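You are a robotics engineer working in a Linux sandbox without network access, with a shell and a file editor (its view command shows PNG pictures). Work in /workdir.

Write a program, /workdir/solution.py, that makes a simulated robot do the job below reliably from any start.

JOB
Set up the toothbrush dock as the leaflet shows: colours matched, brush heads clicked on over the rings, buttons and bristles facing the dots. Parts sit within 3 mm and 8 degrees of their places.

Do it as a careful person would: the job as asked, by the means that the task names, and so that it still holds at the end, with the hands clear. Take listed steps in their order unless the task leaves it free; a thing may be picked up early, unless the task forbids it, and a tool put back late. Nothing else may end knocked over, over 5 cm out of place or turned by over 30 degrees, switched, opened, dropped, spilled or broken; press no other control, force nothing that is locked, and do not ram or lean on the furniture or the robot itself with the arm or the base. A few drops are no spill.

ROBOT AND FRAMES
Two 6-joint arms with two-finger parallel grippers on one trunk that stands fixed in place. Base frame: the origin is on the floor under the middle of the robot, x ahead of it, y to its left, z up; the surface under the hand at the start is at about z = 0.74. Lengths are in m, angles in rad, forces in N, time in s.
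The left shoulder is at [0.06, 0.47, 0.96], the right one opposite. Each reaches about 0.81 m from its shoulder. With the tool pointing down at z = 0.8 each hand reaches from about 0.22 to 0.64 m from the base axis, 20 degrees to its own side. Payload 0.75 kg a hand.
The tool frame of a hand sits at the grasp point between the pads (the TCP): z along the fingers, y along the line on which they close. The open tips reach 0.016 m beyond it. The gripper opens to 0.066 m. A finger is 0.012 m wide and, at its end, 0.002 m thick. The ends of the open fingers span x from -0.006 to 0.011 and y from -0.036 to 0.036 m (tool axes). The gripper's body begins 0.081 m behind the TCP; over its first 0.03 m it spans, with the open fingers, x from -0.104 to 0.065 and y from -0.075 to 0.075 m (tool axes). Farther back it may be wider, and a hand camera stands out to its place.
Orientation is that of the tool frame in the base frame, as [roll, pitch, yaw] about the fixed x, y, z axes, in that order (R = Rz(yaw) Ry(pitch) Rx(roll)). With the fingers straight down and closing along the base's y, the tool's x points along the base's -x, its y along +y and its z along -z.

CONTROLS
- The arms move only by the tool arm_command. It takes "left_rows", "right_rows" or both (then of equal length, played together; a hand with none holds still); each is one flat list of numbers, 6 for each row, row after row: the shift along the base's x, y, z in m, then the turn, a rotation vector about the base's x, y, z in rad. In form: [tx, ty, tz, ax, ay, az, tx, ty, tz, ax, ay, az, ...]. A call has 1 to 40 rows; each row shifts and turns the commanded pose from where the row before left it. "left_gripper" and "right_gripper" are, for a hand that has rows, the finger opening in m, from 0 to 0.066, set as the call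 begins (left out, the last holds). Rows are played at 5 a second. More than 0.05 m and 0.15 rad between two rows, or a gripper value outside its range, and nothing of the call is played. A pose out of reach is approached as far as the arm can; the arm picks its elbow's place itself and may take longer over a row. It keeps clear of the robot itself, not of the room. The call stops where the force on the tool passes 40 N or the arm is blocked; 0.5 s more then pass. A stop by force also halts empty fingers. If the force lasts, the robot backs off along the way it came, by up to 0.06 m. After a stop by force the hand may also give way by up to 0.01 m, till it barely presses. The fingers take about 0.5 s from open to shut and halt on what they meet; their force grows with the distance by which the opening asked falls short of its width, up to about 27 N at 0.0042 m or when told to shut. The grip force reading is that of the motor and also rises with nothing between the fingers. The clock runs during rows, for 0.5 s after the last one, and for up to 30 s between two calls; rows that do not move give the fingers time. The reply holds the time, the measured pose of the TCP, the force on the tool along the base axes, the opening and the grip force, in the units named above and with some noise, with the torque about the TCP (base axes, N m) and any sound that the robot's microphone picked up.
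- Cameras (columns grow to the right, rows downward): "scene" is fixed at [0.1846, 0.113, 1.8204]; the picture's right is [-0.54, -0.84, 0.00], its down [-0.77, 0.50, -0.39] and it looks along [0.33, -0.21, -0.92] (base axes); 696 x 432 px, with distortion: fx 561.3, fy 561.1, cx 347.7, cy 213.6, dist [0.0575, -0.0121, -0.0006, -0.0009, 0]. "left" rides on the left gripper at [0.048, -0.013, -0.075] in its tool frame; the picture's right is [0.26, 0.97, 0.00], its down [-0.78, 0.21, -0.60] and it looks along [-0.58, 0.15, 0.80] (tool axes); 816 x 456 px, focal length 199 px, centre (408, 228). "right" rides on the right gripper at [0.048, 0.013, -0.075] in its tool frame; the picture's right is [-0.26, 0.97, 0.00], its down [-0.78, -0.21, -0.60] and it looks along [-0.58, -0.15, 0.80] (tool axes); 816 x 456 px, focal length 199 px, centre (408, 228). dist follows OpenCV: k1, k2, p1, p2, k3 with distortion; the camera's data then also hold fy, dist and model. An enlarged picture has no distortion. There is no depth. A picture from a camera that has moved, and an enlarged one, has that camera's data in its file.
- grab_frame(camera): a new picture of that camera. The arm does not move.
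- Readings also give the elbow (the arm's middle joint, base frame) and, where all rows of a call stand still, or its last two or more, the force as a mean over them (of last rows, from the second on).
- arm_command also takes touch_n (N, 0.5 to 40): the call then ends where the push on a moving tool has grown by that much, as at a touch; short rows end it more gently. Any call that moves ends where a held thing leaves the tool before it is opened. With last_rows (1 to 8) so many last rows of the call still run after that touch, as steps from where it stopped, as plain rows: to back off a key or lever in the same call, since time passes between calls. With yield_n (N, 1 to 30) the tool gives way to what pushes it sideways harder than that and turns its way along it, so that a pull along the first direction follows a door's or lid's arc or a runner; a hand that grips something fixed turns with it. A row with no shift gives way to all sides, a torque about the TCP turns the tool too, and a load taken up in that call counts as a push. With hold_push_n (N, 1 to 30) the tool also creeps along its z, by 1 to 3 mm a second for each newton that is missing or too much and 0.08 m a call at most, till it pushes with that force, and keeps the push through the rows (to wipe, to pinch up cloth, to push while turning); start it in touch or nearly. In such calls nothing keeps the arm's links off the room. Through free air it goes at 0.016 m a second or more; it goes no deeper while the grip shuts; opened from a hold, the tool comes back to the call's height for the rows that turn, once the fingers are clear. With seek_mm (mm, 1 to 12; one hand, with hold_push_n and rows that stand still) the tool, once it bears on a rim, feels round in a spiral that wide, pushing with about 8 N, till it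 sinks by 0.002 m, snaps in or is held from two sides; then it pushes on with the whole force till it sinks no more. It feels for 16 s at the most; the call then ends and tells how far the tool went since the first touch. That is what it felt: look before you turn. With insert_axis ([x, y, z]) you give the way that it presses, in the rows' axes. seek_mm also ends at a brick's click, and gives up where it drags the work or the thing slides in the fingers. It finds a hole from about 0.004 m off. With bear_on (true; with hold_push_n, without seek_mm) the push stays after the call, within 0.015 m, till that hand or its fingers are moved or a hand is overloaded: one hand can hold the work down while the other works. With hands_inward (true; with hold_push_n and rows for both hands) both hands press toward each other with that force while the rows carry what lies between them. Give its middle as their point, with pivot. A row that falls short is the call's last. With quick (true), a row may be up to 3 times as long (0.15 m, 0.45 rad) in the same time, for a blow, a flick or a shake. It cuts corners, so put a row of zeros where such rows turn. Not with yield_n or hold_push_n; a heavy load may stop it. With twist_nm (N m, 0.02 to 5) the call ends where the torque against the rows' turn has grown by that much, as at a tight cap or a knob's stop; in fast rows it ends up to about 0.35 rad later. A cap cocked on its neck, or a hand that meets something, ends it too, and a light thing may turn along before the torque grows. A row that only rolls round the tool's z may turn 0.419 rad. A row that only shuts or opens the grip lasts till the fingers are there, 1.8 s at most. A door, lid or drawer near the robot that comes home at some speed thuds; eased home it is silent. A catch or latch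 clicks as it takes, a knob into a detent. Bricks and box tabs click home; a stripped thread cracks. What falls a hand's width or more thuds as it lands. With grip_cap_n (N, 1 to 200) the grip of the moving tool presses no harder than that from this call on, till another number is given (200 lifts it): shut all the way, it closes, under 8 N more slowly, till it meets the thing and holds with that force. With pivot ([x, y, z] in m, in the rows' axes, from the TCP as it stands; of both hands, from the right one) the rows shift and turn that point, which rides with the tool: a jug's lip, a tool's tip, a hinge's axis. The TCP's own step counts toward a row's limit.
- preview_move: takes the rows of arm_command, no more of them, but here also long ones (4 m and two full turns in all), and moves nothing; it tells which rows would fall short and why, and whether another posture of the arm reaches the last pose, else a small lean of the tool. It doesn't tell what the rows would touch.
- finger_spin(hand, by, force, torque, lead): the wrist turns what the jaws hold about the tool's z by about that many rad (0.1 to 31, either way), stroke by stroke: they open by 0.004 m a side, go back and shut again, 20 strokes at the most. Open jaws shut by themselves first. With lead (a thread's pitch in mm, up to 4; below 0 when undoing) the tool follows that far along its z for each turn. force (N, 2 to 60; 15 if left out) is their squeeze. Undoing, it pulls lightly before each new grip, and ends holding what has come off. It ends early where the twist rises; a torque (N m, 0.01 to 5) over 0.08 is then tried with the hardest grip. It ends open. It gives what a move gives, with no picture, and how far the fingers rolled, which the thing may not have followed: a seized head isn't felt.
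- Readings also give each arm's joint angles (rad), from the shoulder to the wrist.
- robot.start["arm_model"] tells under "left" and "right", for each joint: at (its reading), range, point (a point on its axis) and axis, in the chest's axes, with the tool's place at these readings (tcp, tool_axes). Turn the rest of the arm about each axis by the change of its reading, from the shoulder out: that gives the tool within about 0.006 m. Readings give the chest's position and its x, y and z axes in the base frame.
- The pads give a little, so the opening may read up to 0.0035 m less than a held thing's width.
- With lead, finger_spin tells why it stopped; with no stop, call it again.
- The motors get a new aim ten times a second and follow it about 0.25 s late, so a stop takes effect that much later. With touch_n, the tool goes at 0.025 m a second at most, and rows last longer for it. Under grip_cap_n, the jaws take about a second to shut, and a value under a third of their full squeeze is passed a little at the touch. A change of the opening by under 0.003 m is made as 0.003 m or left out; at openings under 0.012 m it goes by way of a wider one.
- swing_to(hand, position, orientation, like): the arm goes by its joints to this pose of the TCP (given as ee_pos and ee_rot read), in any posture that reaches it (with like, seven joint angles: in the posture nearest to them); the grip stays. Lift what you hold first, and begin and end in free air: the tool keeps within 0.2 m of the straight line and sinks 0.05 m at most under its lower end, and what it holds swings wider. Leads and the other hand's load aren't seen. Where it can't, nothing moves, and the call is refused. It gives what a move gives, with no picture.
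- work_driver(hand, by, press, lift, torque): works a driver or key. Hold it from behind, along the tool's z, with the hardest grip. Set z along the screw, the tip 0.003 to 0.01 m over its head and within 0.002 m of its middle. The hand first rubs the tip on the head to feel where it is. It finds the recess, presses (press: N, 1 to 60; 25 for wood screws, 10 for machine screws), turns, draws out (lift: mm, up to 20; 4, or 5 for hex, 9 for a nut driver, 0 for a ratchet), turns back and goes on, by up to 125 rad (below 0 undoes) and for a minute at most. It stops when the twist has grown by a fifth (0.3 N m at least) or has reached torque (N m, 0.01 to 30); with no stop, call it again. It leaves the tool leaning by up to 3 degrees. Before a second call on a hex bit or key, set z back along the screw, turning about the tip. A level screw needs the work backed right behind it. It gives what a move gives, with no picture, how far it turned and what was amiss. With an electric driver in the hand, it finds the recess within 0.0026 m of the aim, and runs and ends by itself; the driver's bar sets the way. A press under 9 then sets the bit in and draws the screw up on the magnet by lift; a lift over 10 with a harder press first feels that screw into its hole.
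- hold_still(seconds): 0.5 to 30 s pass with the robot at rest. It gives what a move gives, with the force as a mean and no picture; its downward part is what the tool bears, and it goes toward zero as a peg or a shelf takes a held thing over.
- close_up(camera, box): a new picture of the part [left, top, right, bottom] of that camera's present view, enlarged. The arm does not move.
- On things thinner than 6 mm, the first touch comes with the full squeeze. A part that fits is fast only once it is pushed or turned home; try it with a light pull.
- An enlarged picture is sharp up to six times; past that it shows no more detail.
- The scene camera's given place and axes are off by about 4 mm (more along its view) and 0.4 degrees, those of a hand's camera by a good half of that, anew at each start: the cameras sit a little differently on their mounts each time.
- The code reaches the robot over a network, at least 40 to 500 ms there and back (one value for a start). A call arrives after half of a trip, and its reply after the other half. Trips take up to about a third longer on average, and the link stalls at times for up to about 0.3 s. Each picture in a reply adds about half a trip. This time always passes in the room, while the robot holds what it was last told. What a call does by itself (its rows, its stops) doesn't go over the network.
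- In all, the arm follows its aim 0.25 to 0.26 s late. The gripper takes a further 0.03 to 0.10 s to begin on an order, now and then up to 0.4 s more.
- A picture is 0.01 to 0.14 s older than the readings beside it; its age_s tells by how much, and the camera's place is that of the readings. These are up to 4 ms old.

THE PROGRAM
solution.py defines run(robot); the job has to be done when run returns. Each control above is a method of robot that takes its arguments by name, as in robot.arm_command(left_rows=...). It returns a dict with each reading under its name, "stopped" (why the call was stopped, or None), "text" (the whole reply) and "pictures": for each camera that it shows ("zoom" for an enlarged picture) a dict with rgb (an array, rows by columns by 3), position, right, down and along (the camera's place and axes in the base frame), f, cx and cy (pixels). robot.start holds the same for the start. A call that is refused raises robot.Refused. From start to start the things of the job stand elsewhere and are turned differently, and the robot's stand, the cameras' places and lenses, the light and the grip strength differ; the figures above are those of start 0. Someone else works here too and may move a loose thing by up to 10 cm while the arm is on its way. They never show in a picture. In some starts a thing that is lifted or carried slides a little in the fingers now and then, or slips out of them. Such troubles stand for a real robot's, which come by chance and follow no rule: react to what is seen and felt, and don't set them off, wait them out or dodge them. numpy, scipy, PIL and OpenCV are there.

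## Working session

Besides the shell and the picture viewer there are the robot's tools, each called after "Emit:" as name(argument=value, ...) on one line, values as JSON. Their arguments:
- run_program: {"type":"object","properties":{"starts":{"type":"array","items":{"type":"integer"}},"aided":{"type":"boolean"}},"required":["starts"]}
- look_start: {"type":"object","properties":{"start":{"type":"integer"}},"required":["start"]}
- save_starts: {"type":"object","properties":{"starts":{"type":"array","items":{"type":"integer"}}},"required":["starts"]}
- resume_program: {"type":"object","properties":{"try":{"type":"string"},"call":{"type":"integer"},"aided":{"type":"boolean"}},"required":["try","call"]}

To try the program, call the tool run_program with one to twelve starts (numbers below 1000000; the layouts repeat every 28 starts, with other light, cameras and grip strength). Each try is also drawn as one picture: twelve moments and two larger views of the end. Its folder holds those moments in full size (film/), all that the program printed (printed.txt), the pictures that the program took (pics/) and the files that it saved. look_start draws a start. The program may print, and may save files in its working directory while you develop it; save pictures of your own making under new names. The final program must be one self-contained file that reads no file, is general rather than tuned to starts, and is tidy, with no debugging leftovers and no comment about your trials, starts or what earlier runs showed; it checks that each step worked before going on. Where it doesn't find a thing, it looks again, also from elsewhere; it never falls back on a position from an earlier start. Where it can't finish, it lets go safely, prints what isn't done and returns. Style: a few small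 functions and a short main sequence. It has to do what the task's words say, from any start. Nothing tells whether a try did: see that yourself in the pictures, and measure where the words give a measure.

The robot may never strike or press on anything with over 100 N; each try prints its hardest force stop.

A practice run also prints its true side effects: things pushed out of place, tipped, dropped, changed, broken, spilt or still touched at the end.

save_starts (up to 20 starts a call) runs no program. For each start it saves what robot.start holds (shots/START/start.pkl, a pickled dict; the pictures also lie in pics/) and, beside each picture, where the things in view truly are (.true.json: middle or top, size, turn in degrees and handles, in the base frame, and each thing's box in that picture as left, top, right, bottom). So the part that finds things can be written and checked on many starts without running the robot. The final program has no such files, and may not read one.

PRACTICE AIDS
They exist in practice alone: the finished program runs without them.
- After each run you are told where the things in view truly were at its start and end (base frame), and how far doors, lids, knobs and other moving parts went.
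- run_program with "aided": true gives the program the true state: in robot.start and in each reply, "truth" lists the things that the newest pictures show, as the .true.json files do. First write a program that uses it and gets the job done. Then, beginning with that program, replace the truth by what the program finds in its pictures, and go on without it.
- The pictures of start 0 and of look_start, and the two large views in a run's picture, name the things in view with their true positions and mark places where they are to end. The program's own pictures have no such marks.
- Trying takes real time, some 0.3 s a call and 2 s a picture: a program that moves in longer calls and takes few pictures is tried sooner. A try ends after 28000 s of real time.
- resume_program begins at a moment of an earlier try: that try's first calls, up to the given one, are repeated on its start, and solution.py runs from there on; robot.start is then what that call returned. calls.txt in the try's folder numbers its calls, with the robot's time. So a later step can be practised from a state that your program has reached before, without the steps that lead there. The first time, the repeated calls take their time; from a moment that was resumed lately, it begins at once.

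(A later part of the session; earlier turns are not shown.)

Emit:
run_program(starts=[144,145,152,172,173,174,178,181,184,187,191,194], aided=true)

```text
start 144: the program ran to its end; ended at 1159 s after 928 calls; force stops 0; side effects: none; picture: runs/050_start144/film.png
truly, at the start (base frame, m): toothbrush dock middle [0.448, -0.036, 0.761], turned -157.0 degrees; teal toothbrush handle middle [0.434, 0.287, 0.82], turned -87.0 degrees; teal marker ring middle [0.517, -0.412, 0.749], turned 159.0 degrees; pink toothbrush handle middle [0.51, 0.181, 0.82], turned -87.0 degrees; pink marker ring middle [0.292, -0.53, 0.744], turned -61.0 degrees; blue toothbrush handle middle [0.44, 0.177, 0.82], turned -87.0 degrees; blue marker ring middle [0.401, -0.267, 0.744], turned 20.0 degrees; yellow toothbrush handle middle [0.504, 0.291, 0.82], turned -87.0 degrees; yellow marker ring middle [0.309, -0.275, 0.744], turned -45.0 degrees; rinse beaker middle [0.632, -0.319, 0.781], turned 64.0 degrees; sand timer middle [0.333, 0.168, 0.785], turned 36.0 degrees; brush head middle [0.468, -0.349, 0.785], turned -90.0 degrees; brush head middle [0.468, -0.393, 0.785], turned -90.0 degrees; brush head middle [0.468, -0.437, 0.785], turned -90.0 degrees; brush head middle [0.468, -0.481, 0.785], turned -90.0 degrees; brush head tray middle [0.465, -0.415, 0.749], turned -90.0 degrees
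truly, at the end (base frame, m): toothbrush dock middle [0.448, -0.036, 0.761], turned -157.0 degrees; teal toothbrush handle middle [0.53, -0.008, 0.837], turned -157.0 degrees; teal marker ring middle [0.53, -0.009, 0.891], turned 85.0 degrees; pink toothbrush handle middle [0.489, -0.025, 0.837], turned -157.0 degrees; pink marker ring middle [0.49, -0.025, 0.891], turned 75.0 degrees; blue toothbrush handle middle [0.449, -0.042, 0.837], turned -157.0 degrees; blue marker ring middle [0.449, -0.043, 0.891], turned 155.0 degrees; yellow toothbrush handle middle [0.408, -0.059, 0.837], turned -160.0 degrees; yellow marker ring middle [0.408, -0.06, 0.891], turned -126.0 degrees; rinse beaker middle [0.348, -0.079, 0.803], turned -3.0 degrees; sand timer middle [0.568, 0.007, 0.802], turned 105.0 degrees; brush head middle [0.408, -0.057, 0.935], turned -156.0 degrees; brush head middle [0.448, -0.04, 0.935], turned -157.0 degrees; brush head middle [0.489, -0.023, 0.935], turned -156.0 degrees; brush head middle [0.529, -0.006, 0.935], turned -155.0 degrees; brush head tray middle [0.463, -0.417, 0.749], turned -90.0 degrees

start 145: the program ran to its end; ended at 1061 s after 727 calls; force stops 0; side effects: none; picture: runs/050_start145/film.png
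truly, at the start (base frame, m): toothbrush dock middle [0.424, -0.039, 0.761], turned 177.0 degrees; teal toothbrush handle middle [0.409, 0.28, 0.82], turned -64.0 degrees; teal marker ring middle [0.449, -0.501, 0.744], turned -87.0 degrees; pink toothbrush handle middle [0.52, 0.211, 0.82], turned -64.0 degrees; pink marker ring middle [0.395, -0.499, 0.744], turned 50.0 degrees; blue toothbrush handle middle [0.457, 0.181, 0.82], turned -64.0 degrees; blue marker ring middle [0.322, -0.159, 0.744], turned 1.0 degrees; yellow toothbrush handle middle [0.472, 0.31, 0.82], turned -64.0 degrees; yellow marker ring middle [0.614, -0.478, 0.744], turned 14.0 degrees; rinse beaker middle [0.636, -0.402, 0.781], turned -2.0 degrees; sand timer middle [0.345, 0.152, 0.785], turned 172.0 degrees; brush head middle [0.45, -0.293, 0.785], turned -91.0 degrees; brush head middle [0.449, -0.337, 0.785], turned -91.0 degrees; brush head middle [0.449, -0.381, 0.785], turned -91.0 degrees; brush head middle [0.448, -0.425, 0.785], turned -91.0 degrees; brush head tray middle [0.446, -0.359, 0.749], turned -91.0 degrees
truly, at the end (base frame, m): toothbrush dock middle [0.424, -0.039, 0.761], turned 177.0 degrees; teal toothbrush handle middle [0.509, -0.049, 0.837], turned 177.0 degrees; teal marker ring middle [0.509, -0.049, 0.891], turned 174.0 degrees; pink toothbrush handle middle [0.465, -0.047, 0.837], turned 177.0 degrees; pink marker ring middle [0.465, -0.047, 0.891], turned -31.0 degrees; blue toothbrush handle middle [0.421, -0.045, 0.837], turned 177.0 degrees; blue marker ring middle [0.421, -0.045, 0.891], turned -127.0 degrees; yellow toothbrush handle middle [0.377, -0.043, 0.837], turned 177.0 degrees; yellow marker ring middle [0.377, -0.043, 0.891],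 turned 42.0 degrees; rinse beaker middle [0.314, -0.033, 0.803], turned -37.0 degrees; sand timer middle [0.55, -0.051, 0.802], turned -133.0 degrees; brush head middle [0.378, -0.04, 0.935], turned 179.0 degrees; brush head middle [0.421, -0.043, 0.935], turned 180.0 degrees; brush head middle [0.465, -0.045, 0.935], turned -180.0 degrees; brush head middle [0.509, -0.047, 0.935], turned 178.0 degrees; brush head tray middle [0.45, -0.356, 0.749], turned -91.0 degrees

start 152: the program ran to its end; ended at 1395 s after 858 calls; force stops 0; side effects: none; picture: runs/050_start152/film.png
truly, at the start (base frame, m): toothbrush dock middle [0.554, -0.098, 0.761], turned 49.0 degrees; teal toothbrush handle middle [0.52, 0.27, 0.82], turned -90.0 degrees; teal marker ring middle [0.475, -0.401, 0.749], turned 49.0 degrees; pink toothbrush handle middle [0.59, 0.16, 0.82], turned -90.0 degrees; pink marker ring middle [0.445, -0.547, 0.744], turned -158.0 degrees; blue toothbrush handle middle [0.52, 0.16, 0.82], turned -90.0 degrees; blue marker ring middle [0.37, -0.195, 0.744], turned -178.0 degrees; yellow toothbrush handle middle [0.59, 0.27, 0.82], turned -90.0 degrees; yellow marker ring middle [0.462, -0.467, 0.749], turned 146.0 degrees; rinse beaker middle [0.59, -0.386, 0.786], turned -68.0 degrees; sand timer middle [0.341, 0.169, 0.78], turned -155.0 degrees; brush head middle [0.506, -0.343, 0.785], turned -88.0 degrees; brush head middle [0.507, -0.387, 0.785], turned -88.0 degrees; brush head middle [0.509, -0.431, 0.785], turned -88.0 degrees; brush head middle [0.51, -0.475, 0.785], turned -88.0 degrees; handle tray middle [0.515, 0.215, 0.748], turned -90.0 degrees
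truly, at the end (base frame, m): toothbrush dock middle [0.554, -0.098, 0.761], turned 49.0 degrees; teal toothbrush handle middle [0.493, -0.159, 0.837], turned 48.0 degrees; teal marker ring middle [0.494, -0.159, 0.891], turned 79.0 degrees; pink toothbrush handle middle [0.522, -0.126, 0.837], turned 50.0 degrees; pink marker ring middle [0.522, -0.126, 0.891], turned 118.0 degrees; blue toothbrush handle middle [0.551, -0.093, 0.837], turned 49.0 degrees; blue marker ring middle [0.55, -0.093, 0.891], turned -49.0 degrees; yellow toothbrush handle middle [0.579, -0.059, 0.837], turned 50.0 degrees; yellow marker ring middle [0.58, -0.059, 0.891], turned 116.0 degrees; rinse beaker middle [0.626, -0.015, 0.803], turned 31.0 degrees; sand timer middle [0.467, -0.189, 0.802], turned -136.0 degrees; brush head middle [0.581, -0.061, 0.935], turned 50.0 degrees; brush head middle [0.552, -0.094, 0.935], turned 50.0 degrees; brush head middle [0.524, -0.127, 0.935], turned 51.0 degrees; brush head middle [0.495, -0.161, 0.935], turned 51.0 degrees; brush head tray middle [0.51, -0.409, 0.749], turned -88.0 degrees

start 172: the program ran to its end; ended at 977 s after 744 calls; force stops 0; side effects: none; picture: runs/050_start172/film.png
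truly, at the start (base frame, m): toothbrush dock middle [0.448, -0.036, 0.761], turned -157.0 degrees; teal toothbrush handle middle [0.434, 0.287, 0.82], turned -87.0 degrees; teal marker ring middle [0.517, -0.412, 0.749], turned 159.0 degrees; pink toothbrush handle middle [0.51, 0.181, 0.82], turned -87.0 degrees; pink marker ring middle [0.292, -0.53, 0.744], turned -61.0 degrees; blue toothbrush handle middle [0.44, 0.177, 0.82], turned -87.0 degrees; blue marker ring middle [0.401, -0.267, 0.744], turned 20.0 degrees; yellow toothbrush handle middle [0.504, 0.291, 0.82], turned -87.0 degrees; yellow marker ring middle [0.309, -0.275, 0.744], turned -45.0 degrees; rinse beaker middle [0.632, -0.319, 0.781], turned 64.0 degrees; sand timer middle [0.333, 0.168, 0.785], turned 36.0 degrees; brush head middle [0.468, -0.349, 0.785], turned -90.0 degrees; brush head middle [0.468, -0.393, 0.785], turned -90.0 degrees; brush head middle [0.468, -0.437, 0.785], turned -90.0 degrees; brush head middle [0.468, -0.481, 0.785], turned -90.0 degrees; brush head tray middle [0.465, -0.415, 0.749], turned -90.0 degrees
truly, at the end (base frame, m): toothbrush dock middle [0.448, -0.036, 0.761], turned -157.0 degrees; teal toothbrush handle middle [0.53, -0.008, 0.837], turned -157.0 degrees; teal marker ring middle [0.53, -0.008, 0.891], turned 67.0 degrees; pink toothbrush handle middle [0.489, -0.025, 0.837], turned -158.0 degrees; pink marker ring middle [0.49, -0.025, 0.891], turned 83.0 degrees; blue toothbrush handle middle [0.449, -0.042, 0.837], turned -157.0 degrees; blue marker ring middle [0.449, -0.043, 0.891], turned 155.0 degrees; yellow toothbrush handle middle [0.408, -0.06, 0.837], turned -157.0 degrees; yellow marker ring middle [0.408, -0.06, 0.891],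 turned 99.0 degrees; rinse beaker middle [0.348, -0.078, 0.803], turned -4.0 degrees; sand timer middle [0.567, 0.007, 0.802], turned 119.0 degrees; brush head middle [0.407, -0.057, 0.935], turned -158.0 degrees; brush head middle [0.448, -0.04, 0.936], turned -154.0 degrees; brush head middle [0.489, -0.023, 0.935], turned -158.0 degrees; brush head middle [0.529, -0.006, 0.935], turned -155.0 degrees; brush head tray middle [0.467, -0.414, 0.749], turned -90.0 degrees

start 173: the program ran to its end; ended at 1178 s after 761 calls; force stops 0; side effects: none; picture: runs/050_start173/film.png
truly, at the start (base frame, m): toothbrush dock middle [0.424, -0.039, 0.761], turned 177.0 degrees; teal toothbrush handle middle [0.409, 0.28, 0.82], turned -64.0 degrees; teal marker ring middle [0.449, -0.501, 0.744], turned -87.0 degrees; pink toothbrush handle middle [0.52, 0.211, 0.82], turned -64.0 degrees; pink marker ring middle [0.395, -0.499, 0.744], turned 50.0 degrees; blue toothbrush handle middle [0.457, 0.181, 0.82], turned -64.0 degrees; blue marker ring middle [0.322, -0.159, 0.744], turned 1.0 degrees; yellow toothbrush handle middle [0.472, 0.31, 0.82], turned -64.0 degrees; yellow marker ring middle [0.614, -0.478, 0.744], turned 14.0 degrees; rinse beaker middle [0.636, -0.402, 0.781], turned -2.0 degrees; sand timer middle [0.345, 0.152, 0.785], turned 172.0 degrees; brush head middle [0.45, -0.293, 0.785], turned -91.0 degrees; brush head middle [0.449, -0.337, 0.785], turned -91.0 degrees; brush head middle [0.449, -0.381, 0.785], turned -91.0 degrees; brush head middle [0.448, -0.425, 0.785], turned -91.0 degrees; brush head tray middle [0.446, -0.359, 0.749], turned -91.0 degrees
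truly, at the end (base frame, m): toothbrush dock middle [0.424, -0.039, 0.761], turned 177.0 degrees; teal toothbrush handle middle [0.509, -0.049, 0.837], turned 177.0 degrees; teal marker ring middle [0.51, -0.049, 0.891], turned -168.0 degrees; pink toothbrush handle middle [0.465, -0.047, 0.837], turned 177.0 degrees; pink marker ring middle [0.465, -0.047, 0.891], turned -29.0 degrees; blue toothbrush handle middle [0.421, -0.045, 0.837], turned 177.0 degrees; yellow toothbrush handle middle [0.377, -0.043, 0.837], turned 177.0 degrees; yellow marker ring middle [0.378, -0.042, 0.891], turned 42.0 degrees; rinse beaker middle [0.314, -0.033, 0.803], turned -62.0 degrees; sand timer middle [0.55, -0.05, 0.802], turned -132.0 degrees; brush head middle [0.378, -0.04, 0.935], turned 178.0 degrees; brush head middle [0.421, -0.043, 0.935], turned 176.0 degrees; brush head middle [0.465, -0.045, 0.935], turned 177.0 degrees; brush head middle [0.509, -0.047, 0.935], turned 179.0 degrees; brush head tray middle [0.447, -0.356, 0.749], turned -90.0 degrees; handle tray middle [0.429, 0.228, 0.748], turned -64.0 degrees

start 174: the program ran to its end; ended at 1703 s after 816 calls; force stops 0; side effects: none; picture: runs/050_start174/film.png
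truly, at the start (base frame, m): toothbrush dock middle [0.504, -0.084, 0.761], turned -115.0 degrees; teal toothbrush handle middle [0.52, 0.27, 0.82], turned -90.0 degrees; teal marker ring middle [0.367, -0.308, 0.744], turned -11.0 degrees; pink toothbrush handle middle [0.59, 0.16, 0.82], turned -90.0 degrees; pink marker ring middle [0.345, -0.411, 0.744], turned -48.0 degrees; blue toothbrush handle middle [0.52, 0.16, 0.82], turned -90.0 degrees; blue marker ring middle [0.418, -0.273, 0.744], turned -67.0 degrees; yellow toothbrush handle middle [0.59, 0.27, 0.82], turned -90.0 degrees; yellow marker ring middle [0.519, -0.544, 0.744], turned 74.0 degrees; rinse beaker middle [0.678, -0.26, 0.781], turned -168.0 degrees; sand timer middle [0.356, 0.197, 0.78], turned 31.0 degrees; brush head middle [0.518, -0.349, 0.785], turned -90.0 degrees; brush head middle [0.518, -0.393, 0.785], turned -90.0 degrees; brush head middle [0.518, -0.437, 0.785], turned -90.0 degrees; brush head middle [0.518, -0.481, 0.785], turned -90.0 degrees; brush head tray middle [0.515, -0.415, 0.749], turned -90.0 degrees
truly, at the end (base frame, m): toothbrush dock middle [0.504, -0.084, 0.761], turned -115.0 degrees; teal toothbrush handle middle [0.546, -0.009, 0.837], turned -116.0 degrees; teal marker ring middle [0.546, -0.009, 0.891], turned 83.0 degrees; pink toothbrush handle middle [0.528, -0.049, 0.837], turned -116.0 degrees; pink marker ring middle [0.527, -0.048, 0.891], turned -136.0 degrees; blue toothbrush handle middle [0.509, -0.088, 0.837], turned -115.0 degrees; blue marker ring middle [0.509, -0.088, 0.891], turned 71.0 degrees; yellow toothbrush handle middle [0.49, -0.128, 0.837], turned -116.0 degrees; yellow marker ring middle [0.49, -0.128, 0.891],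 turned 18.0 degrees; rinse beaker middle [0.458, -0.184, 0.803], turned -76.0 degrees; sand timer middle [0.563, 0.027, 0.802], turned -130.0 degrees; brush head middle [0.488, -0.127, 0.935], turned -111.0 degrees; brush head middle [0.507, -0.087, 0.935], turned -115.0 degrees; brush head middle [0.526, -0.048, 0.935], turned -116.0 degrees; brush head middle [0.545, -0.008, 0.935], turned -121.0 degrees; brush head tray middle [0.519, -0.417, 0.749], turned -90.0 degrees

start 178: the program ran to its end; ended at 1432 s after 964 calls; force stops 0; side effects: none; picture: runs/050_start178/film.png
truly, at the start (base frame, m): toothbrush dock middle [0.53, -0.058, 0.761], turned -105.0 degrees; teal toothbrush handle middle [0.422, 0.291, 0.82], turned -93.0 degrees; teal marker ring middle [0.429, -0.348, 0.749], turned -172.0 degrees; pink toothbrush handle middle [0.487, 0.178, 0.82], turned -93.0 degrees; pink marker ring middle [0.297, -0.408, 0.744], turned -36.0 degrees; blue toothbrush handle middle [0.417, 0.181, 0.82], turned -93.0 degrees; blue marker ring middle [0.32, -0.133, 0.744], turned -157.0 degrees; yellow toothbrush handle middle [0.492, 0.288, 0.82], turned -93.0 degrees; yellow marker ring middle [0.311, -0.498, 0.744], turned -31.0 degrees; rinse beaker middle [0.636, -0.341, 0.781], turned 12.0 degrees; sand timer middle [0.454, 0.383, 0.78], turned -9.0 degrees; brush head middle [0.468, -0.299, 0.785], turned -90.0 degrees; brush head middle [0.468, -0.343, 0.785], turned -90.0 degrees; brush head middle [0.468, -0.387, 0.785], turned -90.0 degrees; brush head middle [0.468, -0.431, 0.785], turned -90.0 degrees; brush head tray middle [0.465, -0.365, 0.749], turned -90.0 degrees
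truly, at the end (base frame, m): toothbrush dock middle [0.53, -0.058, 0.761], turned -105.0 degrees; teal toothbrush handle middle [0.558, 0.024, 0.837], turned -105.0 degrees; teal marker ring middle [0.558, 0.024, 0.891], turned -89.0 degrees; pink toothbrush handle middle [0.547, -0.019, 0.837], turned -104.0 degrees; pink marker ring middle [0.548, -0.019, 0.891], turned -111.0 degrees; blue toothbrush handle middle [0.536, -0.062, 0.837], turned -105.0 degrees; blue marker ring middle [0.535, -0.062, 0.891], turned 76.0 degrees; yellow toothbrush handle middle [0.524, -0.104, 0.837], turned -105.0 degrees; yellow marker ring middle [0.524, -0.104, 0.891], turned 117.0 degrees; rinse beaker middle [0.502, -0.165, 0.803], turned 44.0 degrees; sand timer middle [0.569, 0.062, 0.802], turned 167.0 degrees; brush head middle [0.522, -0.103, 0.935], turned -104.0 degrees; brush head middle [0.534, -0.061, 0.935], turned -103.0 degrees; brush head middle [0.545, -0.018, 0.935], turned -106.0 degrees; brush head middle [0.556, 0.024, 0.935], turned -106.0 degrees; brush head tray middle [0.465, -0.364, 0.749], turned -90.0 degrees

start 181: the program ran to its end; ended at 1002 s after 676 calls; force stops 0; side effects: none; picture: runs/050_start181/film.png
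truly, at the start (base frame, m): toothbrush dock middle [0.446, -0.031, 0.761], turned -58.0 degrees; teal toothbrush handle middle [0.464, 0.322, 0.82], turned -82.0 degrees; teal marker ring middle [0.465, -0.502, 0.744], turned 113.0 degrees; pink toothbrush handle middle [0.549, 0.223, 0.82], turned -82.0 degrees; pink marker ring middle [0.344, -0.337, 0.744], turned -176.0 degrees; blue toothbrush handle middle [0.479, 0.213, 0.82], turned -82.0 degrees; blue marker ring middle [0.398, -0.326, 0.749], turned 81.0 degrees; yellow toothbrush handle middle [0.533, 0.332, 0.82], turned -82.0 degrees; yellow marker ring middle [0.477, -0.337, 0.749], turned 6.0 degrees; rinse beaker middle [0.663, -0.225, 0.781], turned -168.0 degrees; sand timer middle [0.458, 0.283, 0.785], turned -162.0 degrees; brush head middle [0.518, -0.299, 0.785], turned -90.0 degrees; brush head middle [0.518, -0.343, 0.785], turned -90.0 degrees; brush head middle [0.518, -0.387, 0.785], turned -90.0 degrees; brush head middle [0.518, -0.431, 0.785], turned -90.0 degrees; brush head tray middle [0.515, -0.365, 0.749], turned -90.0 degrees
truly, at the end (base frame, m): toothbrush dock middle [0.446, -0.031, 0.761], turned -58.0 degrees; teal toothbrush handle middle [0.405, 0.045, 0.837], turned -59.0 degrees; teal marker ring middle [0.405, 0.045, 0.891], turned 57.0 degrees; pink toothbrush handle middle [0.429, 0.008, 0.837], turned -58.0 degrees; pink marker ring middle [0.429, 0.008, 0.891], turned -29.0 degrees; blue toothbrush handle middle [0.452, -0.03, 0.837], turned -58.0 degrees; blue marker ring middle [0.452, -0.029, 0.891], turned 130.0 degrees; yellow toothbrush handle middle [0.475, -0.067, 0.837], turned -59.0 degrees; yellow marker ring middle [0.476, -0.067, 0.891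], turned 105.0 degrees; rinse beaker middle [0.504, -0.125, 0.803], turned -144.0 degrees; sand timer middle [0.384, 0.079, 0.802], turned 21.0 degrees; brush head middle [0.474, -0.068, 0.935], turned -58.0 degrees; brush head middle [0.45, -0.031, 0.935], turned -58.0 degrees; brush head middle [0.427, 0.007, 0.935], turned -56.0 degrees; brush head middle [0.403, 0.044, 0.935], turned -57.0 degrees; brush head tray middle [0.517, -0.366, 0.749], turned -90.0 degrees

start 184: the program ran to its end; ended at 1129 s after 736 calls; force stops 0; side effects: none; picture: runs/050_start184/film.png
truly, at the start (base frame, m): toothbrush dock middle [0.547, -0.097, 0.761], turned -56.0 degrees; teal toothbrush handle middle [0.52, 0.27, 0.82], turned -90.0 degrees; teal marker ring middle [0.341, -0.404, 0.744], turned -37.0 degrees; pink toothbrush handle middle [0.59, 0.16, 0.82], turned -90.0 degrees; blue toothbrush handle middle [0.52, 0.16, 0.82], turned -90.0 degrees; blue marker ring middle [0.384, -0.173, 0.744], turned 16.0 degrees; yellow toothbrush handle middle [0.59, 0.27, 0.82], turned -90.0 degrees; yellow marker ring middle [0.679, -0.506, 0.744], turned -123.0 degrees; rinse beaker middle [0.602, -0.346, 0.786], turned 9.0 degrees; sand timer middle [0.361, 0.179, 0.78], turned -28.0 degrees; brush head middle [0.513, -0.348, 0.785], turned -89.0 degrees; brush head middle [0.514, -0.392, 0.785], turned -89.0 degrees; brush head middle [0.515, -0.436, 0.785], turned -89.0 degrees; brush head middle [0.516, -0.48, 0.785], turned -89.0 degrees; brush head tray middle [0.512, -0.414, 0.749], turned -89.0 degrees
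truly, at the end (base frame, m): toothbrush dock middle [0.547, -0.097, 0.761], turned -56.0 degrees; teal toothbrush handle middle [0.503, -0.023, 0.837], turned -55.0 degrees; teal marker ring middle [0.504, -0.023, 0.891], turned 94.0 degrees; pink toothbrush handle middle [0.528, -0.059, 0.837], turned -55.0 degrees; pink marker ring middle [0.528, -0.059, 0.891], turned 62.0 degrees; blue toothbrush handle middle [0.553, -0.095, 0.837], turned -56.0 degrees; blue marker ring middle [0.553, -0.096, 0.891], turned -103.0 degrees; yellow toothbrush handle middle [0.578, -0.132, 0.837], turned -56.0 degrees; rinse beaker middle [0.609, -0.188, 0.803], turned 44.0 degrees; sand timer middle [0.48, 0.01, 0.802], turned 80.0 degrees; brush head middle [0.576, -0.133, 0.935], turned -53.0 degrees; brush head middle [0.551, -0.097, 0.935], turned -53.0 degrees; brush head middle [0.526, -0.06, 0.935], turned -54.0 degrees; brush head middle [0.502, -0.024, 0.935], turned -56.0 degrees; brush head tray middle [0.511, -0.415, 0.749], turned -89.0 degrees; handle tray middle [0.515, 0.215, 0.748], turned -90.0 degrees

start 187: the program ran to its end; ended at 1151 s after 745 calls; force stops 0; side effects: none; picture: runs/050_start187/film.png
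truly, at the start (base frame, m): toothbrush dock middle [0.542, -0.062, 0.761], turned -75.0 degrees; teal toothbrush handle middle [0.52, 0.27, 0.82], turned -90.0 degrees; teal marker ring middle [0.34, -0.402, 0.744], turned 170.0 degrees; pink toothbrush handle middle [0.59, 0.16, 0.82], turned -90.0 degrees; pink marker ring middle [0.529, -0.555, 0.744], turned -53.0 degrees; blue toothbrush handle middle [0.52, 0.16, 0.82], turned -90.0 degrees; blue marker ring middle [0.376, -0.159, 0.744], turned -156.0 degrees; yellow toothbrush handle middle [0.59, 0.27, 0.82], turned -90.0 degrees; yellow marker ring middle [0.399, -0.547, 0.744], turned -41.0 degrees; rinse beaker middle [0.618, -0.364, 0.786], turned 1.0 degrees; sand timer middle [0.4, 0.24, 0.785], turned 25.0 degrees; brush head middle [0.532, -0.345, 0.785], turned -91.0 degrees; brush head middle [0.531, -0.389, 0.785], turned -91.0 degrees; brush head middle [0.53, -0.433, 0.785], turned -91.0 degrees; brush head middle [0.529, -0.477, 0.785], turned -91.0 degrees; handle tray middle [0.515, 0.215, 0.748], turned -90.0 degrees
truly, at the end (base frame, m): toothbrush dock middle [0.543, -0.062, 0.761], turned -75.0 degrees; teal toothbrush handle middle [0.527, 0.023, 0.837], turned -77.0 degrees; teal marker ring middle [0.527, 0.023, 0.891], turned -60.0 degrees; pink toothbrush handle middle [0.538, -0.02, 0.837], turned -76.0 degrees; pink marker ring middle [0.538, -0.02, 0.891], turned -82.0 degrees; blue toothbrush handle middle [0.549, -0.062, 0.837], turned -75.0 degrees; blue marker ring middle [0.549, -0.062, 0.891], turned 119.0 degrees; yellow toothbrush handle middle [0.56, -0.105, 0.837], turned -75.0 degrees; yellow marker ring middle [0.56, -0.105, 0.891], turned 126.0 degrees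; rinse beaker middle [0.57, -0.168, 0.803], turned 20.0 degrees; sand timer middle [0.517, 0.061, 0.802], turned 130.0 degrees; brush head middle [0.558, -0.105, 0.935], turned -74.0 degrees; brush head middle [0.547, -0.063, 0.935], turned -73.0 degrees; brush head middle [0.536, -0.02, 0.935], turned -75.0 degrees; brush head middle [0.525, 0.022, 0.935], turned -73.0 degrees; brush head tray middle [0.532, -0.413, 0.749], turned -91.0 degrees

start 191: the program ran to its end; ended at 1225 s after 718 calls; force stops 0; side effects: none; picture: runs/050_start191/film.png
truly, at the start (base frame, m): toothbrush dock middle [0.439, -0.116, 0.761], turned -80.0 degrees; teal toothbrush handle middle [0.454, 0.282, 0.82], turned -92.0 degrees; teal marker ring middle [0.363, -0.393, 0.749], turned 130.0 degrees; pink toothbrush handle middle [0.521, 0.17, 0.82], turned -92.0 degrees; pink marker ring middle [0.301, -0.363, 0.744], turned 38.0 degrees; blue toothbrush handle middle [0.451, 0.172, 0.82], turned -92.0 degrees; blue marker ring middle [0.363, -0.323, 0.749], turned 71.0 degrees; yellow toothbrush handle middle [0.524, 0.28, 0.82], turned -92.0 degrees; yellow marker ring middle [0.427, -0.442, 0.749], turned 149.0 degrees; rinse beaker middle [0.738, -0.386, 0.781], turned 176.0 degrees; sand timer middle [0.533, 0.082, 0.78], turned 16.0 degrees; brush head middle [0.468, -0.349, 0.785], turned -90.0 degrees; brush head middle [0.468, -0.393, 0.785], turned -90.0 degrees; brush head middle [0.468, -0.437, 0.785], turned -90.0 degrees; brush head middle [0.468, -0.481, 0.785], turned -90.0 degrees; blue pyjama top middle [0.643, 0.529, 0.776], its own corners (two of the hem, then the upper outer ends) [[0.564, 0.525, 0.745], [0.636, 0.533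, 0.745], [0.692, 0.431, 0.745], [0.588, 0.606, 0.745]], the middle of its top edge [0.727, 0.506, 0.749], 20% lying open
truly, at the end (base frame, m): toothbrush dock middle [0.439, -0.116, 0.761], turned -80.0 degrees; teal toothbrush handle middle [0.43, -0.03, 0.837], turned -79.0 degrees; teal marker ring middle [0.43, -0.03, 0.891], turned 21.0 degrees; pink toothbrush handle middle [0.438, -0.074, 0.837], turned -80.0 degrees; pink marker ring middle [0.438, -0.074, 0.891], turned 150.0 degrees; blue toothbrush handle middle [0.446, -0.117, 0.837], turned -80.0 degrees; blue marker ring middle [0.446, -0.117, 0.891], turned 26.0 degrees; yellow toothbrush handle middle [0.454, -0.16, 0.837], turned -79.0 degrees; yellow marker ring middle [0.453, -0.16, 0.891], turned -90.0 degrees; rinse beaker middle [0.46, -0.224, 0.803], turned -46.0 degrees; sand timer middle [0.423, 0.008, 0.802], turned -3.0 degrees; brush head middle [0.451, -0.16, 0.935], turned -80.0 degrees; brush head middle [0.444, -0.118, 0.935], turned -78.0 degrees; brush head middle [0.436, -0.074, 0.935], turned -77.0 degrees; brush head middle [0.428, -0.031, 0.935], turned -79.0 degrees; brush head tray middle [0.468, -0.413, 0.749], turned -90.0 degrees

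start 194: the program ran to its end; ended at 1492 s after 814 calls; force stops 0; side effects: none; picture: runs/050_start194/film.png
truly, at the start (base frame, m): toothbrush dock middle [0.497, 0.052, 0.761], turned -6.0 degrees; teal toothbrush handle middle [0.433, 0.328, 0.82], turned -90.0 degrees; teal marker ring middle [0.461, -0.509, 0.744], turned -25.0 degrees; pink toothbrush handle middle [0.504, 0.218, 0.82], turned -90.0 degrees; pink marker ring middle [0.421, -0.501, 0.744], turned -126.0 degrees; blue toothbrush handle middle [0.434, 0.218, 0.82], turned -90.0 degrees; blue marker ring middle [0.353, -0.227, 0.744], turned 40.0 degrees; yellow toothbrush handle middle [0.503, 0.328, 0.82], turned -90.0 degrees; yellow marker ring middle [0.562, -0.451, 0.749], turned 87.0 degrees; rinse beaker middle [0.636, -0.398, 0.781], turned -1.0 degrees; sand timer middle [0.483, 0.261, 0.785], turned 154.0 degrees; brush head middle [0.468, -0.299, 0.785], turned -90.0 degrees; brush head middle [0.468, -0.343, 0.785], turned -90.0 degrees; brush head middle [0.468, -0.387, 0.785], turned -90.0 degrees; brush head middle [0.468, -0.431, 0.785], turned -90.0 degrees; handle tray middle [0.429, 0.273, 0.748], turned -90.0 degrees
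truly, at the end (base frame, m): toothbrush dock middle [0.462, 0.035, 0.761], turned -15.0 degrees; teal toothbrush handle middle [0.381, 0.063, 0.837], turned -16.0 degrees; teal marker ring middle [0.38, 0.063, 0.891], turned -82.0 degrees; pink toothbrush handle middle [0.423, 0.052, 0.837], turned -16.0 degrees; blue toothbrush handle middle [0.465, 0.04, 0.837], turned -16.0 degrees; blue marker ring middle [0.466, 0.04, 0.891], turned 155.0 degrees; yellow toothbrush handle middle [0.508, 0.028, 0.837], turned -16.0 degrees; yellow marker ring middle [0.508, 0.028, 0.891], turned 45.0 degrees; rinse beaker middle [0.568, 0.005, 0.803], turned 15.0 degrees; sand timer middle [0.342, 0.074, 0.802], turned 93.0 degrees; brush head middle [0.507, 0.026, 0.935], turned -17.0 degrees; brush head middle [0.465, 0.038, 0.935], turned -10.0 degrees; brush head middle [0.422, 0.05, 0.935], turned -16.0 degrees; brush head middle [0.38, 0.061, 0.935], turned -18.0 degrees; brush head tray middle [0.466, -0.364, 0.749], turned -89.0 degrees; handle tray middle [0.429, 0.273, 0.748], turned -90.0 degrees
```

```bash
cd /workdir; cat s.sh; ./s.sh 050 | cut -c1-200 | head -120
```

```text
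#!/bin/bash
# s.sh NNN : one summary per start
for d in runs/$1_start*; do echo "## $d $(grep -c '^attempt [1-9]' $d/out.txt) re-attempts; $(grep -E '^== checkpoint' $d/out.txt | sed -n 2p | cut -c14-); last: $(grep -E '^==' $d/out.txt | tail -2 | cut -c4- | tr '\n' ' ') $(grep -E '^(Stopped|Not in|The dock)' $d/out.txt | cut -c1-90| tr '\n' ' ')"; grep -E "^(!!|Trying|  !!.*stopped|  !!.*thud|>> drag)" $d/out.txt | grep -v "heard: snap'\] None" | cut -c1-130 | uniq -c | head -${2:-8}; done
## runs/050_start144 13 re-attempts;  123 survey 446; last: checkpoint 927 beaker 2073 END  The dock is set up. 
      1 Trying again: the pink handle has slid in the fingers
      1 Trying again: the timer has slid in the fingers
      1 Trying again: the timer is not where it was
## runs/050_start145 1 re-attempts;  129 survey 509; last: checkpoint 726 beaker 1973 END  The dock is set up. 
## runs/050_start152 4 re-attempts;  87 survey 255; last: checkpoint 857 beaker 2866 END  The dock is set up. 
      1 Trying again: the head does not sit right
## runs/050_start172 4 re-attempts;  121 survey 423; last: checkpoint 743 beaker 1804 END  The dock is set up. 
## runs/050_start173 5 re-attempts;  138 survey 487; last: checkpoint 760 beaker 2024 END  The dock is set up. 
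## runs/050_start174 3 re-attempts;  85 survey 274; last: checkpoint 815 beaker 2872 END  The dock is set up. 
      3 Trying again: the yellow handle has slid in the fingers
      1 Trying again: the head has turned in the fingers
      1 Trying again: the head does not sit right
      1 Trying again: the fingers did not get round the beaker
## runs/050_start178 15 re-attempts;  146 survey 476; last: checkpoint 963 beaker 2687 END  The dock is set up. 
      1 Trying again: the head does not go in
## runs/050_start181 3 re-attempts;  89 survey 332; last: checkpoint 675 beaker 2032 END  The dock is set up. 
## runs/050_start184 2 re-attempts;  86 survey 265; last: checkpoint 735 beaker 2374 END  The dock is set up. 
## runs/050_start187 1 re-attempts;  94 survey 278; last: checkpoint 744 beaker 2357 END  The dock is set up. 
## runs/050_start191 0 re-attempts;  90 survey 257; last: checkpoint 717 beaker 2419 END  The dock is set up. 
      1 Trying again: the yellow ring is not where it was
## runs/050_start194 3 re-attempts;  105 survey 579; last: checkpoint 813 timer 2373 END  The dock is set up. 
      1 >> drag 38.034617574232826 3.2819800183258447 left [ 2.  6. 22.] [ -28.6  -16.9    0.    -0.    -0.  -261.8] lean 20
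      1 Trying again: the blue ring is not where it was
      2 Trying again: the head does not sit right
      1   !! c734 right ['stopped in row 9 (right hand): the held thing left the tool; the commanded pose is now the measured one'] stoppe
      1 Trying again: stopped in row 9 (right hand): the held thing left the tool; the commanded pose is now the measured one
```

```bash
cd /workdir && grep -E "^(>>|attempt|Trying|placed|turn|line up)|snap" runs/050_start178/out.txt | sed -n '/>> .* brush head/,$p' | cut -c1-120 | head -70; echo; grep -E "^(>>|attempt [1-9])" runs/050_start144/out.txt | cut -c1-110 | grep -B1 attempt
```

```text
>> teal brush head right 6.7 teal brush head [ 3.3 -3.3 20.5] lean 50
turn 0 prom 56 top 41
attempt 0 head [  0.5   0.1  15.6  22.9 -35.8  18.2]
attempt 1 head [ 1.8 -0.9 15.7 -3.9  1.5 11.6]
attempt 2 head [ 0.9 -0.2 15.6  4.2 -7.6  4.1]
attempt 3 head [  1.4  -0.7  15.6  -1.8 -11.6  -0.6]
attempt 4 head [ -1.    0.7  15.5   3.5 -29.3  15.8]
attempt 5 head [ 0.1  0.8 15.8 10.8  6.   1.4]
attempt 6 head [  0.7   1.7  15.6   4.3 -14.5   6.7]
Trying again: the head does not go in
turn -2 prom 59 top 43
attempt 0 head [  2.1  -0.4  15.8  10.2 -15.7  15.7]
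attempt 1 head [ -0.2  -0.6  15.8   9.1 -12.6   2.1]
attempt 2 head [  0.7  -0.3  15.6  19.5 -33.7   5.9]
attempt 3 head [ -0.5   0.6  15.5   1.7 -14.3   5.5]
attempt 4 head [  0.1   0.2  15.5  -2.4 -20.9  -2.1]
attempt 5 head [ 3.   1.1  9.7 17.8 -8.4 10.4]
turn -2 prom 57 top 41
line up [  2.2  -0.6   5.5  14.   -2.1 -31.4]
  !! c724 right ['heard: snap'] None
turn 0 prom 50 top 52
placed head teal brush head 0.77 [ 0.6  0.2  0.2 -5.9 -1.4 -0.2]
>> pink brush head right 5.0 pink brush head [ 2.2 -2.2 21.1] lean 40
turn 0 prom 39 top 38
attempt 0 head [ -0.8   0.9  15.7  24.9 -31.3  12.6]
attempt 1 head [ 1.1  0.7  9.1 -8.4 28.3  5.9]
turn 0 prom 41 top 42
line up [ 1.1 -0.   5.1  5.2 -2.5 -0.5]
  !! c780 right ['heard: snap'] None
turn 2 prom 49 top 40
placed head pink brush head 0.76 [ 0.5  0.5 -0.3  4.8  1.4 34.9]
>> blue brush head right 3.9 blue brush head [ 1.  -1.  21.5] lean 30
turn -2 prom 38 top 38
attempt 0 head [ -0.8   1.2  15.7  20.5 -23.6  16.4]
attempt 1 head [  1.2   0.4   6.5  23.8 -42.3  32.4]
turn -2 prom 42 top 40
line up [  1.1   0.4   6.5  23.7 -43.   -2.4]
  !! c840 right ['heard: snap'] None
turn 4 prom 41 top 32
placed head blue brush head 0.66 [-0.7 -0.  -0.2  3.1 -1.  70. ]
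>> yellow brush head right 2.5 yellow brush head [-0.5  0.9 21.6] lean 15
turn -2 prom 28 top 29
attempt 0 head [ 1.6  0.3  9.6 14.3 -9.5 18.6]
turn 0 prom 30 top 27
line up [ 0.5  0.4  6.4  7.  -0.7 -0.9]
  !! c883 right ['heard: snap'] None
turn 2 prom 51 top 39
placed head yellow brush head 0.67 [-0.3 -0.1 -1.2 -2.6 -2.5 35.2]
>> timer left 0.8 timer [ 0.6 -2.4 82.4] lean 40
attempt 0 timer [  1.3  -2.5   0.3 -10.8  -4.7  14.5]
placed timer timer 0.96 [ 0.1 -0.3  0.3  1.7  4.2  0. ]
>> beaker right 0.3 beaker [ 0.   0.  74.9] lean 30
attempt 0 beaker [ 0.5  1.  -0.7 -0.4  6.4 16.1]
placed beaker beaker 0.81 [ 1.1  0.3 -0.7 -1.6 -9.  -0.8]

>> pink handle left 8.4 pink handle [  0.    0.  112.9] lean 30
attempt 1 pink handle [ 0.4 -0.8  0.2 -5.6 11.2  8.9]
>> blue handle left 4.6 blue handle [  0.    0.  112.9] lean 30
attempt 1 blue handle [ 0.3 -0.3  0.  -3.4  4.5  4.8]
--
>> teal brush head right 4.7 teal brush head [ 2.2  2.2 21.1] lean 40
attempt 1 head [ -1.3  -0.9  15.5   7.7   4.5 -13.3]
attempt 2 head [ -0.5  -0.2  15.8   9.5 -10.2 -19.9]
attempt 3 head [ -0.2   0.   15.6  15.2  13.7 -16.7]
attempt 4 head [-2.4  0.  15.6 24.6 -5.7 -7.9]
attempt 5 head [ 0.9  1.4  7.1 13.8 -0.2 -2.4]
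>> pink brush head right 3.2 pink brush head [ 1.   1.  21.5] lean 30
attempt 1 head [ -1.8   1.7  15.1  17.5   1.  -12.6]
attempt 2 head [-0.   0.5 15.  29.1 -6.3 -5.5]
attempt 3 head [ 1.1  1.9  9.2 -3.3  9.5 -4.5]
--
>> yellow brush head right 2.3 yellow brush head [-0.5 -0.9 21.6] lean 15
attempt 1 head [-0.9 -0.4 14.9 42.4 -8.6 -4.5]
attempt 2 head [ -2.1  -1.4  15.4 -11.1  14.7   6.7]
attempt 3 head [-0.2  1.   9.6 -7.8  5.6 10.5]
```

```bash
cd /workdir && for s in 174 194; do grep -E "^(>>|Trying|placed|turn|line up)|snap|head no 0" runs/050_start$s/out.txt | sed -n '/>> .* brush head/,/>> \(timer\|beaker\)/p' | sed 's/head no 0.0.0 col.*yaw \(-*[0-9]*\) tilt.*TRUE.*dyaw/yaw \1 dyaw/' | cut -c1-90 | paste -sd' ' | sed 's/>>/\n>>/g; s/line up \[[^]]* \([-0-9.]*\)\]/LU \1/g; s/  */ /g'; done
```

```text
>> teal brush head right 5.1 teal brush head [ 2.2 -2.2 21.1] lean 40 turn -10 prom 44 top 44 t182 c517 yaw -125 dyaw -1.7 tilt 1 turn -2 prom 45 top 46 t193 c548 yaw -117 dyaw -2.2 tilt 1 LU -34.4 !! c555 right ['heard: snap'] None turn -4 prom 53 top 58 t196 c561 yaw -119 dyaw -2.2 tilt 0 placed head teal brush head 0.71 [ 1. 0.8 0. -4.1 -2. -69.9] 
>> pink brush head right 3.5 pink brush head [ 1. -1. 21.5] lean 30 turn 0 prom 40 top 40 t203 c575 yaw -115 dyaw 0.7 tilt 1 turn 2 prom 39 top 35 t210 c595 yaw -112 dyaw -1.7 tilt 2 LU 44.9 !! c603 right ['heard: snap'] None turn 0 prom 49 top 46 t213 c609 yaw -115 dyaw -1.2 tilt 1 placed head pink brush head 0.70 [ 0.6 0.2 0.7 -11.5 4.3 -0. ] 
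>> blue brush head right 2.8 blue brush head [-0.7 0.7 21.6] lean 15 turn 2 prom 41 top 43 t220 c625 yaw -113 dyaw -2.0 tilt 0 turn 0 prom 36 top 32 t227 c642 yaw -117 dyaw 0.7 tilt 0 LU !! c649 right ['heard: snap'] None turn 2 prom 58 top 44 t230 c655 yaw -113 dyaw -2.2 tilt 1 placed head blue brush head 0.58 [ 0.5 0.1 -1.2 -4.2 -1.6 35.2] 
>> yellow brush head right 2.4 yellow brush head [-0.5 0.9 21.6] lean 15 turn 2 prom 37 top 43 t237 c669 yaw -112 dyaw -1.2 tilt 1 turn -8 prom 19 top 22 t244 c688 yaw -122 dyaw 8.3 tilt 1 LU turn 8 prom 26 top 33 t245 c690 yaw -107 dyaw 1.1 tilt 1 LU 135.3 turn -12 prom 32 top 34 t246 c692 yaw -127 dyaw 12.9 tilt 1 Trying again: the head has turned in the fingers turn 0 prom 23 top 29 t247 c694 yaw -127 dyaw 12.9 tilt 1 LU -210.4 turn -4 prom 16 top 20 t248 c696 yaw -119 dyaw 17.0 tilt 2 LU -73.3 turn 0 prom 11 top 18 t249 c698 yaw -115 dyaw 17.2 tilt 2 LU -6.6 !! c706 right ['heard: snap'] None turn 20 prom 57 top 41 t252 c712 yaw -95 dyaw -1.2 tilt 1 placed head yellow brush head 0.49 [ -0.1 -0.2 -0.4 9.4 0.7 348.9] Trying again: the head does not sit right 
>> yellow brush head right 4.5 yellow brush head [-0.9 -0.5 21.6] lean 15 turn 0 prom 45 top 50 t257 c723 yaw -96 dyaw 1.3 tilt 1 LU 322.9 turn 2 prom 52 top 57 t258 c725 yaw -112 dyaw 0.5 tilt 1 LU 41.1 turn 2 prom 57 top 51 t261 c731 yaw -113 dyaw 1.8 tilt 1 placed head yellow brush head 0.69 [-0. 1.2 -3.6 -0.8 -8.2 35.9] 
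>> timer left 1.0 timer [-0. -2.5 82.4] lean 40

>> yellow brush head right 4.2 yellow brush head [-1.6 -2.7 21.1] lean 40 turn -6 prom 52 top 40 t177 c483 yaw -21 dyaw -0.7 tilt 1 turn 0 prom 46 top 39 t184 c500 yaw -15 dyaw -2.4 tilt 1 LU 1.8 !! c508 right ['heard: snap'] None turn -2 prom 40 top 28 t187 c514 yaw -17 dyaw -0.3 tilt 1 placed head yellow brush head 0.70 [ 0.7 0.6 0.2 -9.3 -6.4 -35.3] 
>> blue brush head right 4.2 blue brush head [-1.6 -2.7 21.1] lean 40 turn -10 prom 50 top 37 t194 c530 yaw -25 dyaw -2.0 tilt 1 turn 0 prom 28 top 28 t201 c547 yaw -14 dyaw -1.5 tilt 2 LU turn 4 prom 22 top 22 t204 c563 yaw -11 dyaw -2.3 tilt 1 placed head blue brush head 0.61 [ 3.5 4. 0.6 3.8 3.7 70. ] Trying again: the head does not sit right 
>> blue brush head left 1.0 blue brush head [-1. 1. 49.5] lean 30 LU 72.9 LU !! c585 left ['heard: snap'] None turn 6 prom 69 top 66 t212 c591 yaw -9 dyaw -1.3 tilt 2 placed head blue brush head 0.67 [ 2.2 -3.3 -2. 2.6 3.6 105.2] Trying again: the head does not sit right 
>> blue brush head left 6.6 blue brush head [ 0. 1.5 21.5] lean 30 turn -6 prom 17 top 29 t218 c605 yaw -14 dyaw 4.3 tilt 2 LU 6.7 turn -0 prom 9 top 37 t221 c611 yaw -15 dyaw 4.7 tilt 1 placed head blue brush head 0.65 [-0.2 -0.7 0.6 0.5 4.7 -0. ] 
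>> pink brush head right 3.3 pink brush head [-0.7 -1.3 21.5] lean 30 turn -4 prom 48 top 44 t228 c629 yaw -19 dyaw 1.6 tilt 2 turn 2 prom 40 top 35 t235 c649 yaw -13 dyaw -1.3 tilt 2 LU 34.3 !! c656 right ['heard: snap'] None turn 0 prom 57 top 36 t238 c662 yaw -15 dyaw -1.3 tilt 1 placed head pink brush head 0.68 [ 1.9 0.9 0. -2.8 0.6 -0. ] 
>> teal brush head right 3.3 teal brush head [-0.7 -1.3 21.5] lean 30 turn 0 prom 41 top 42 t245 c676 yaw -15 dyaw -0.6 tilt 1 turn 0 prom 44 top 42 t256 c707 yaw -15 dyaw -2.5 tilt 2 LU 3.5 !! c716 right ['heard: snap'] None turn -4 prom 50 top 34 t259 c722 yaw -19 dyaw 0.7 tilt 1 placed head teal brush head 0.71 [ -0. -0.3 0. -2.4 -4.2 -69.7] 
>> beaker right 3.7 beaker [-1.7 1.7 74.5] lean 50
```

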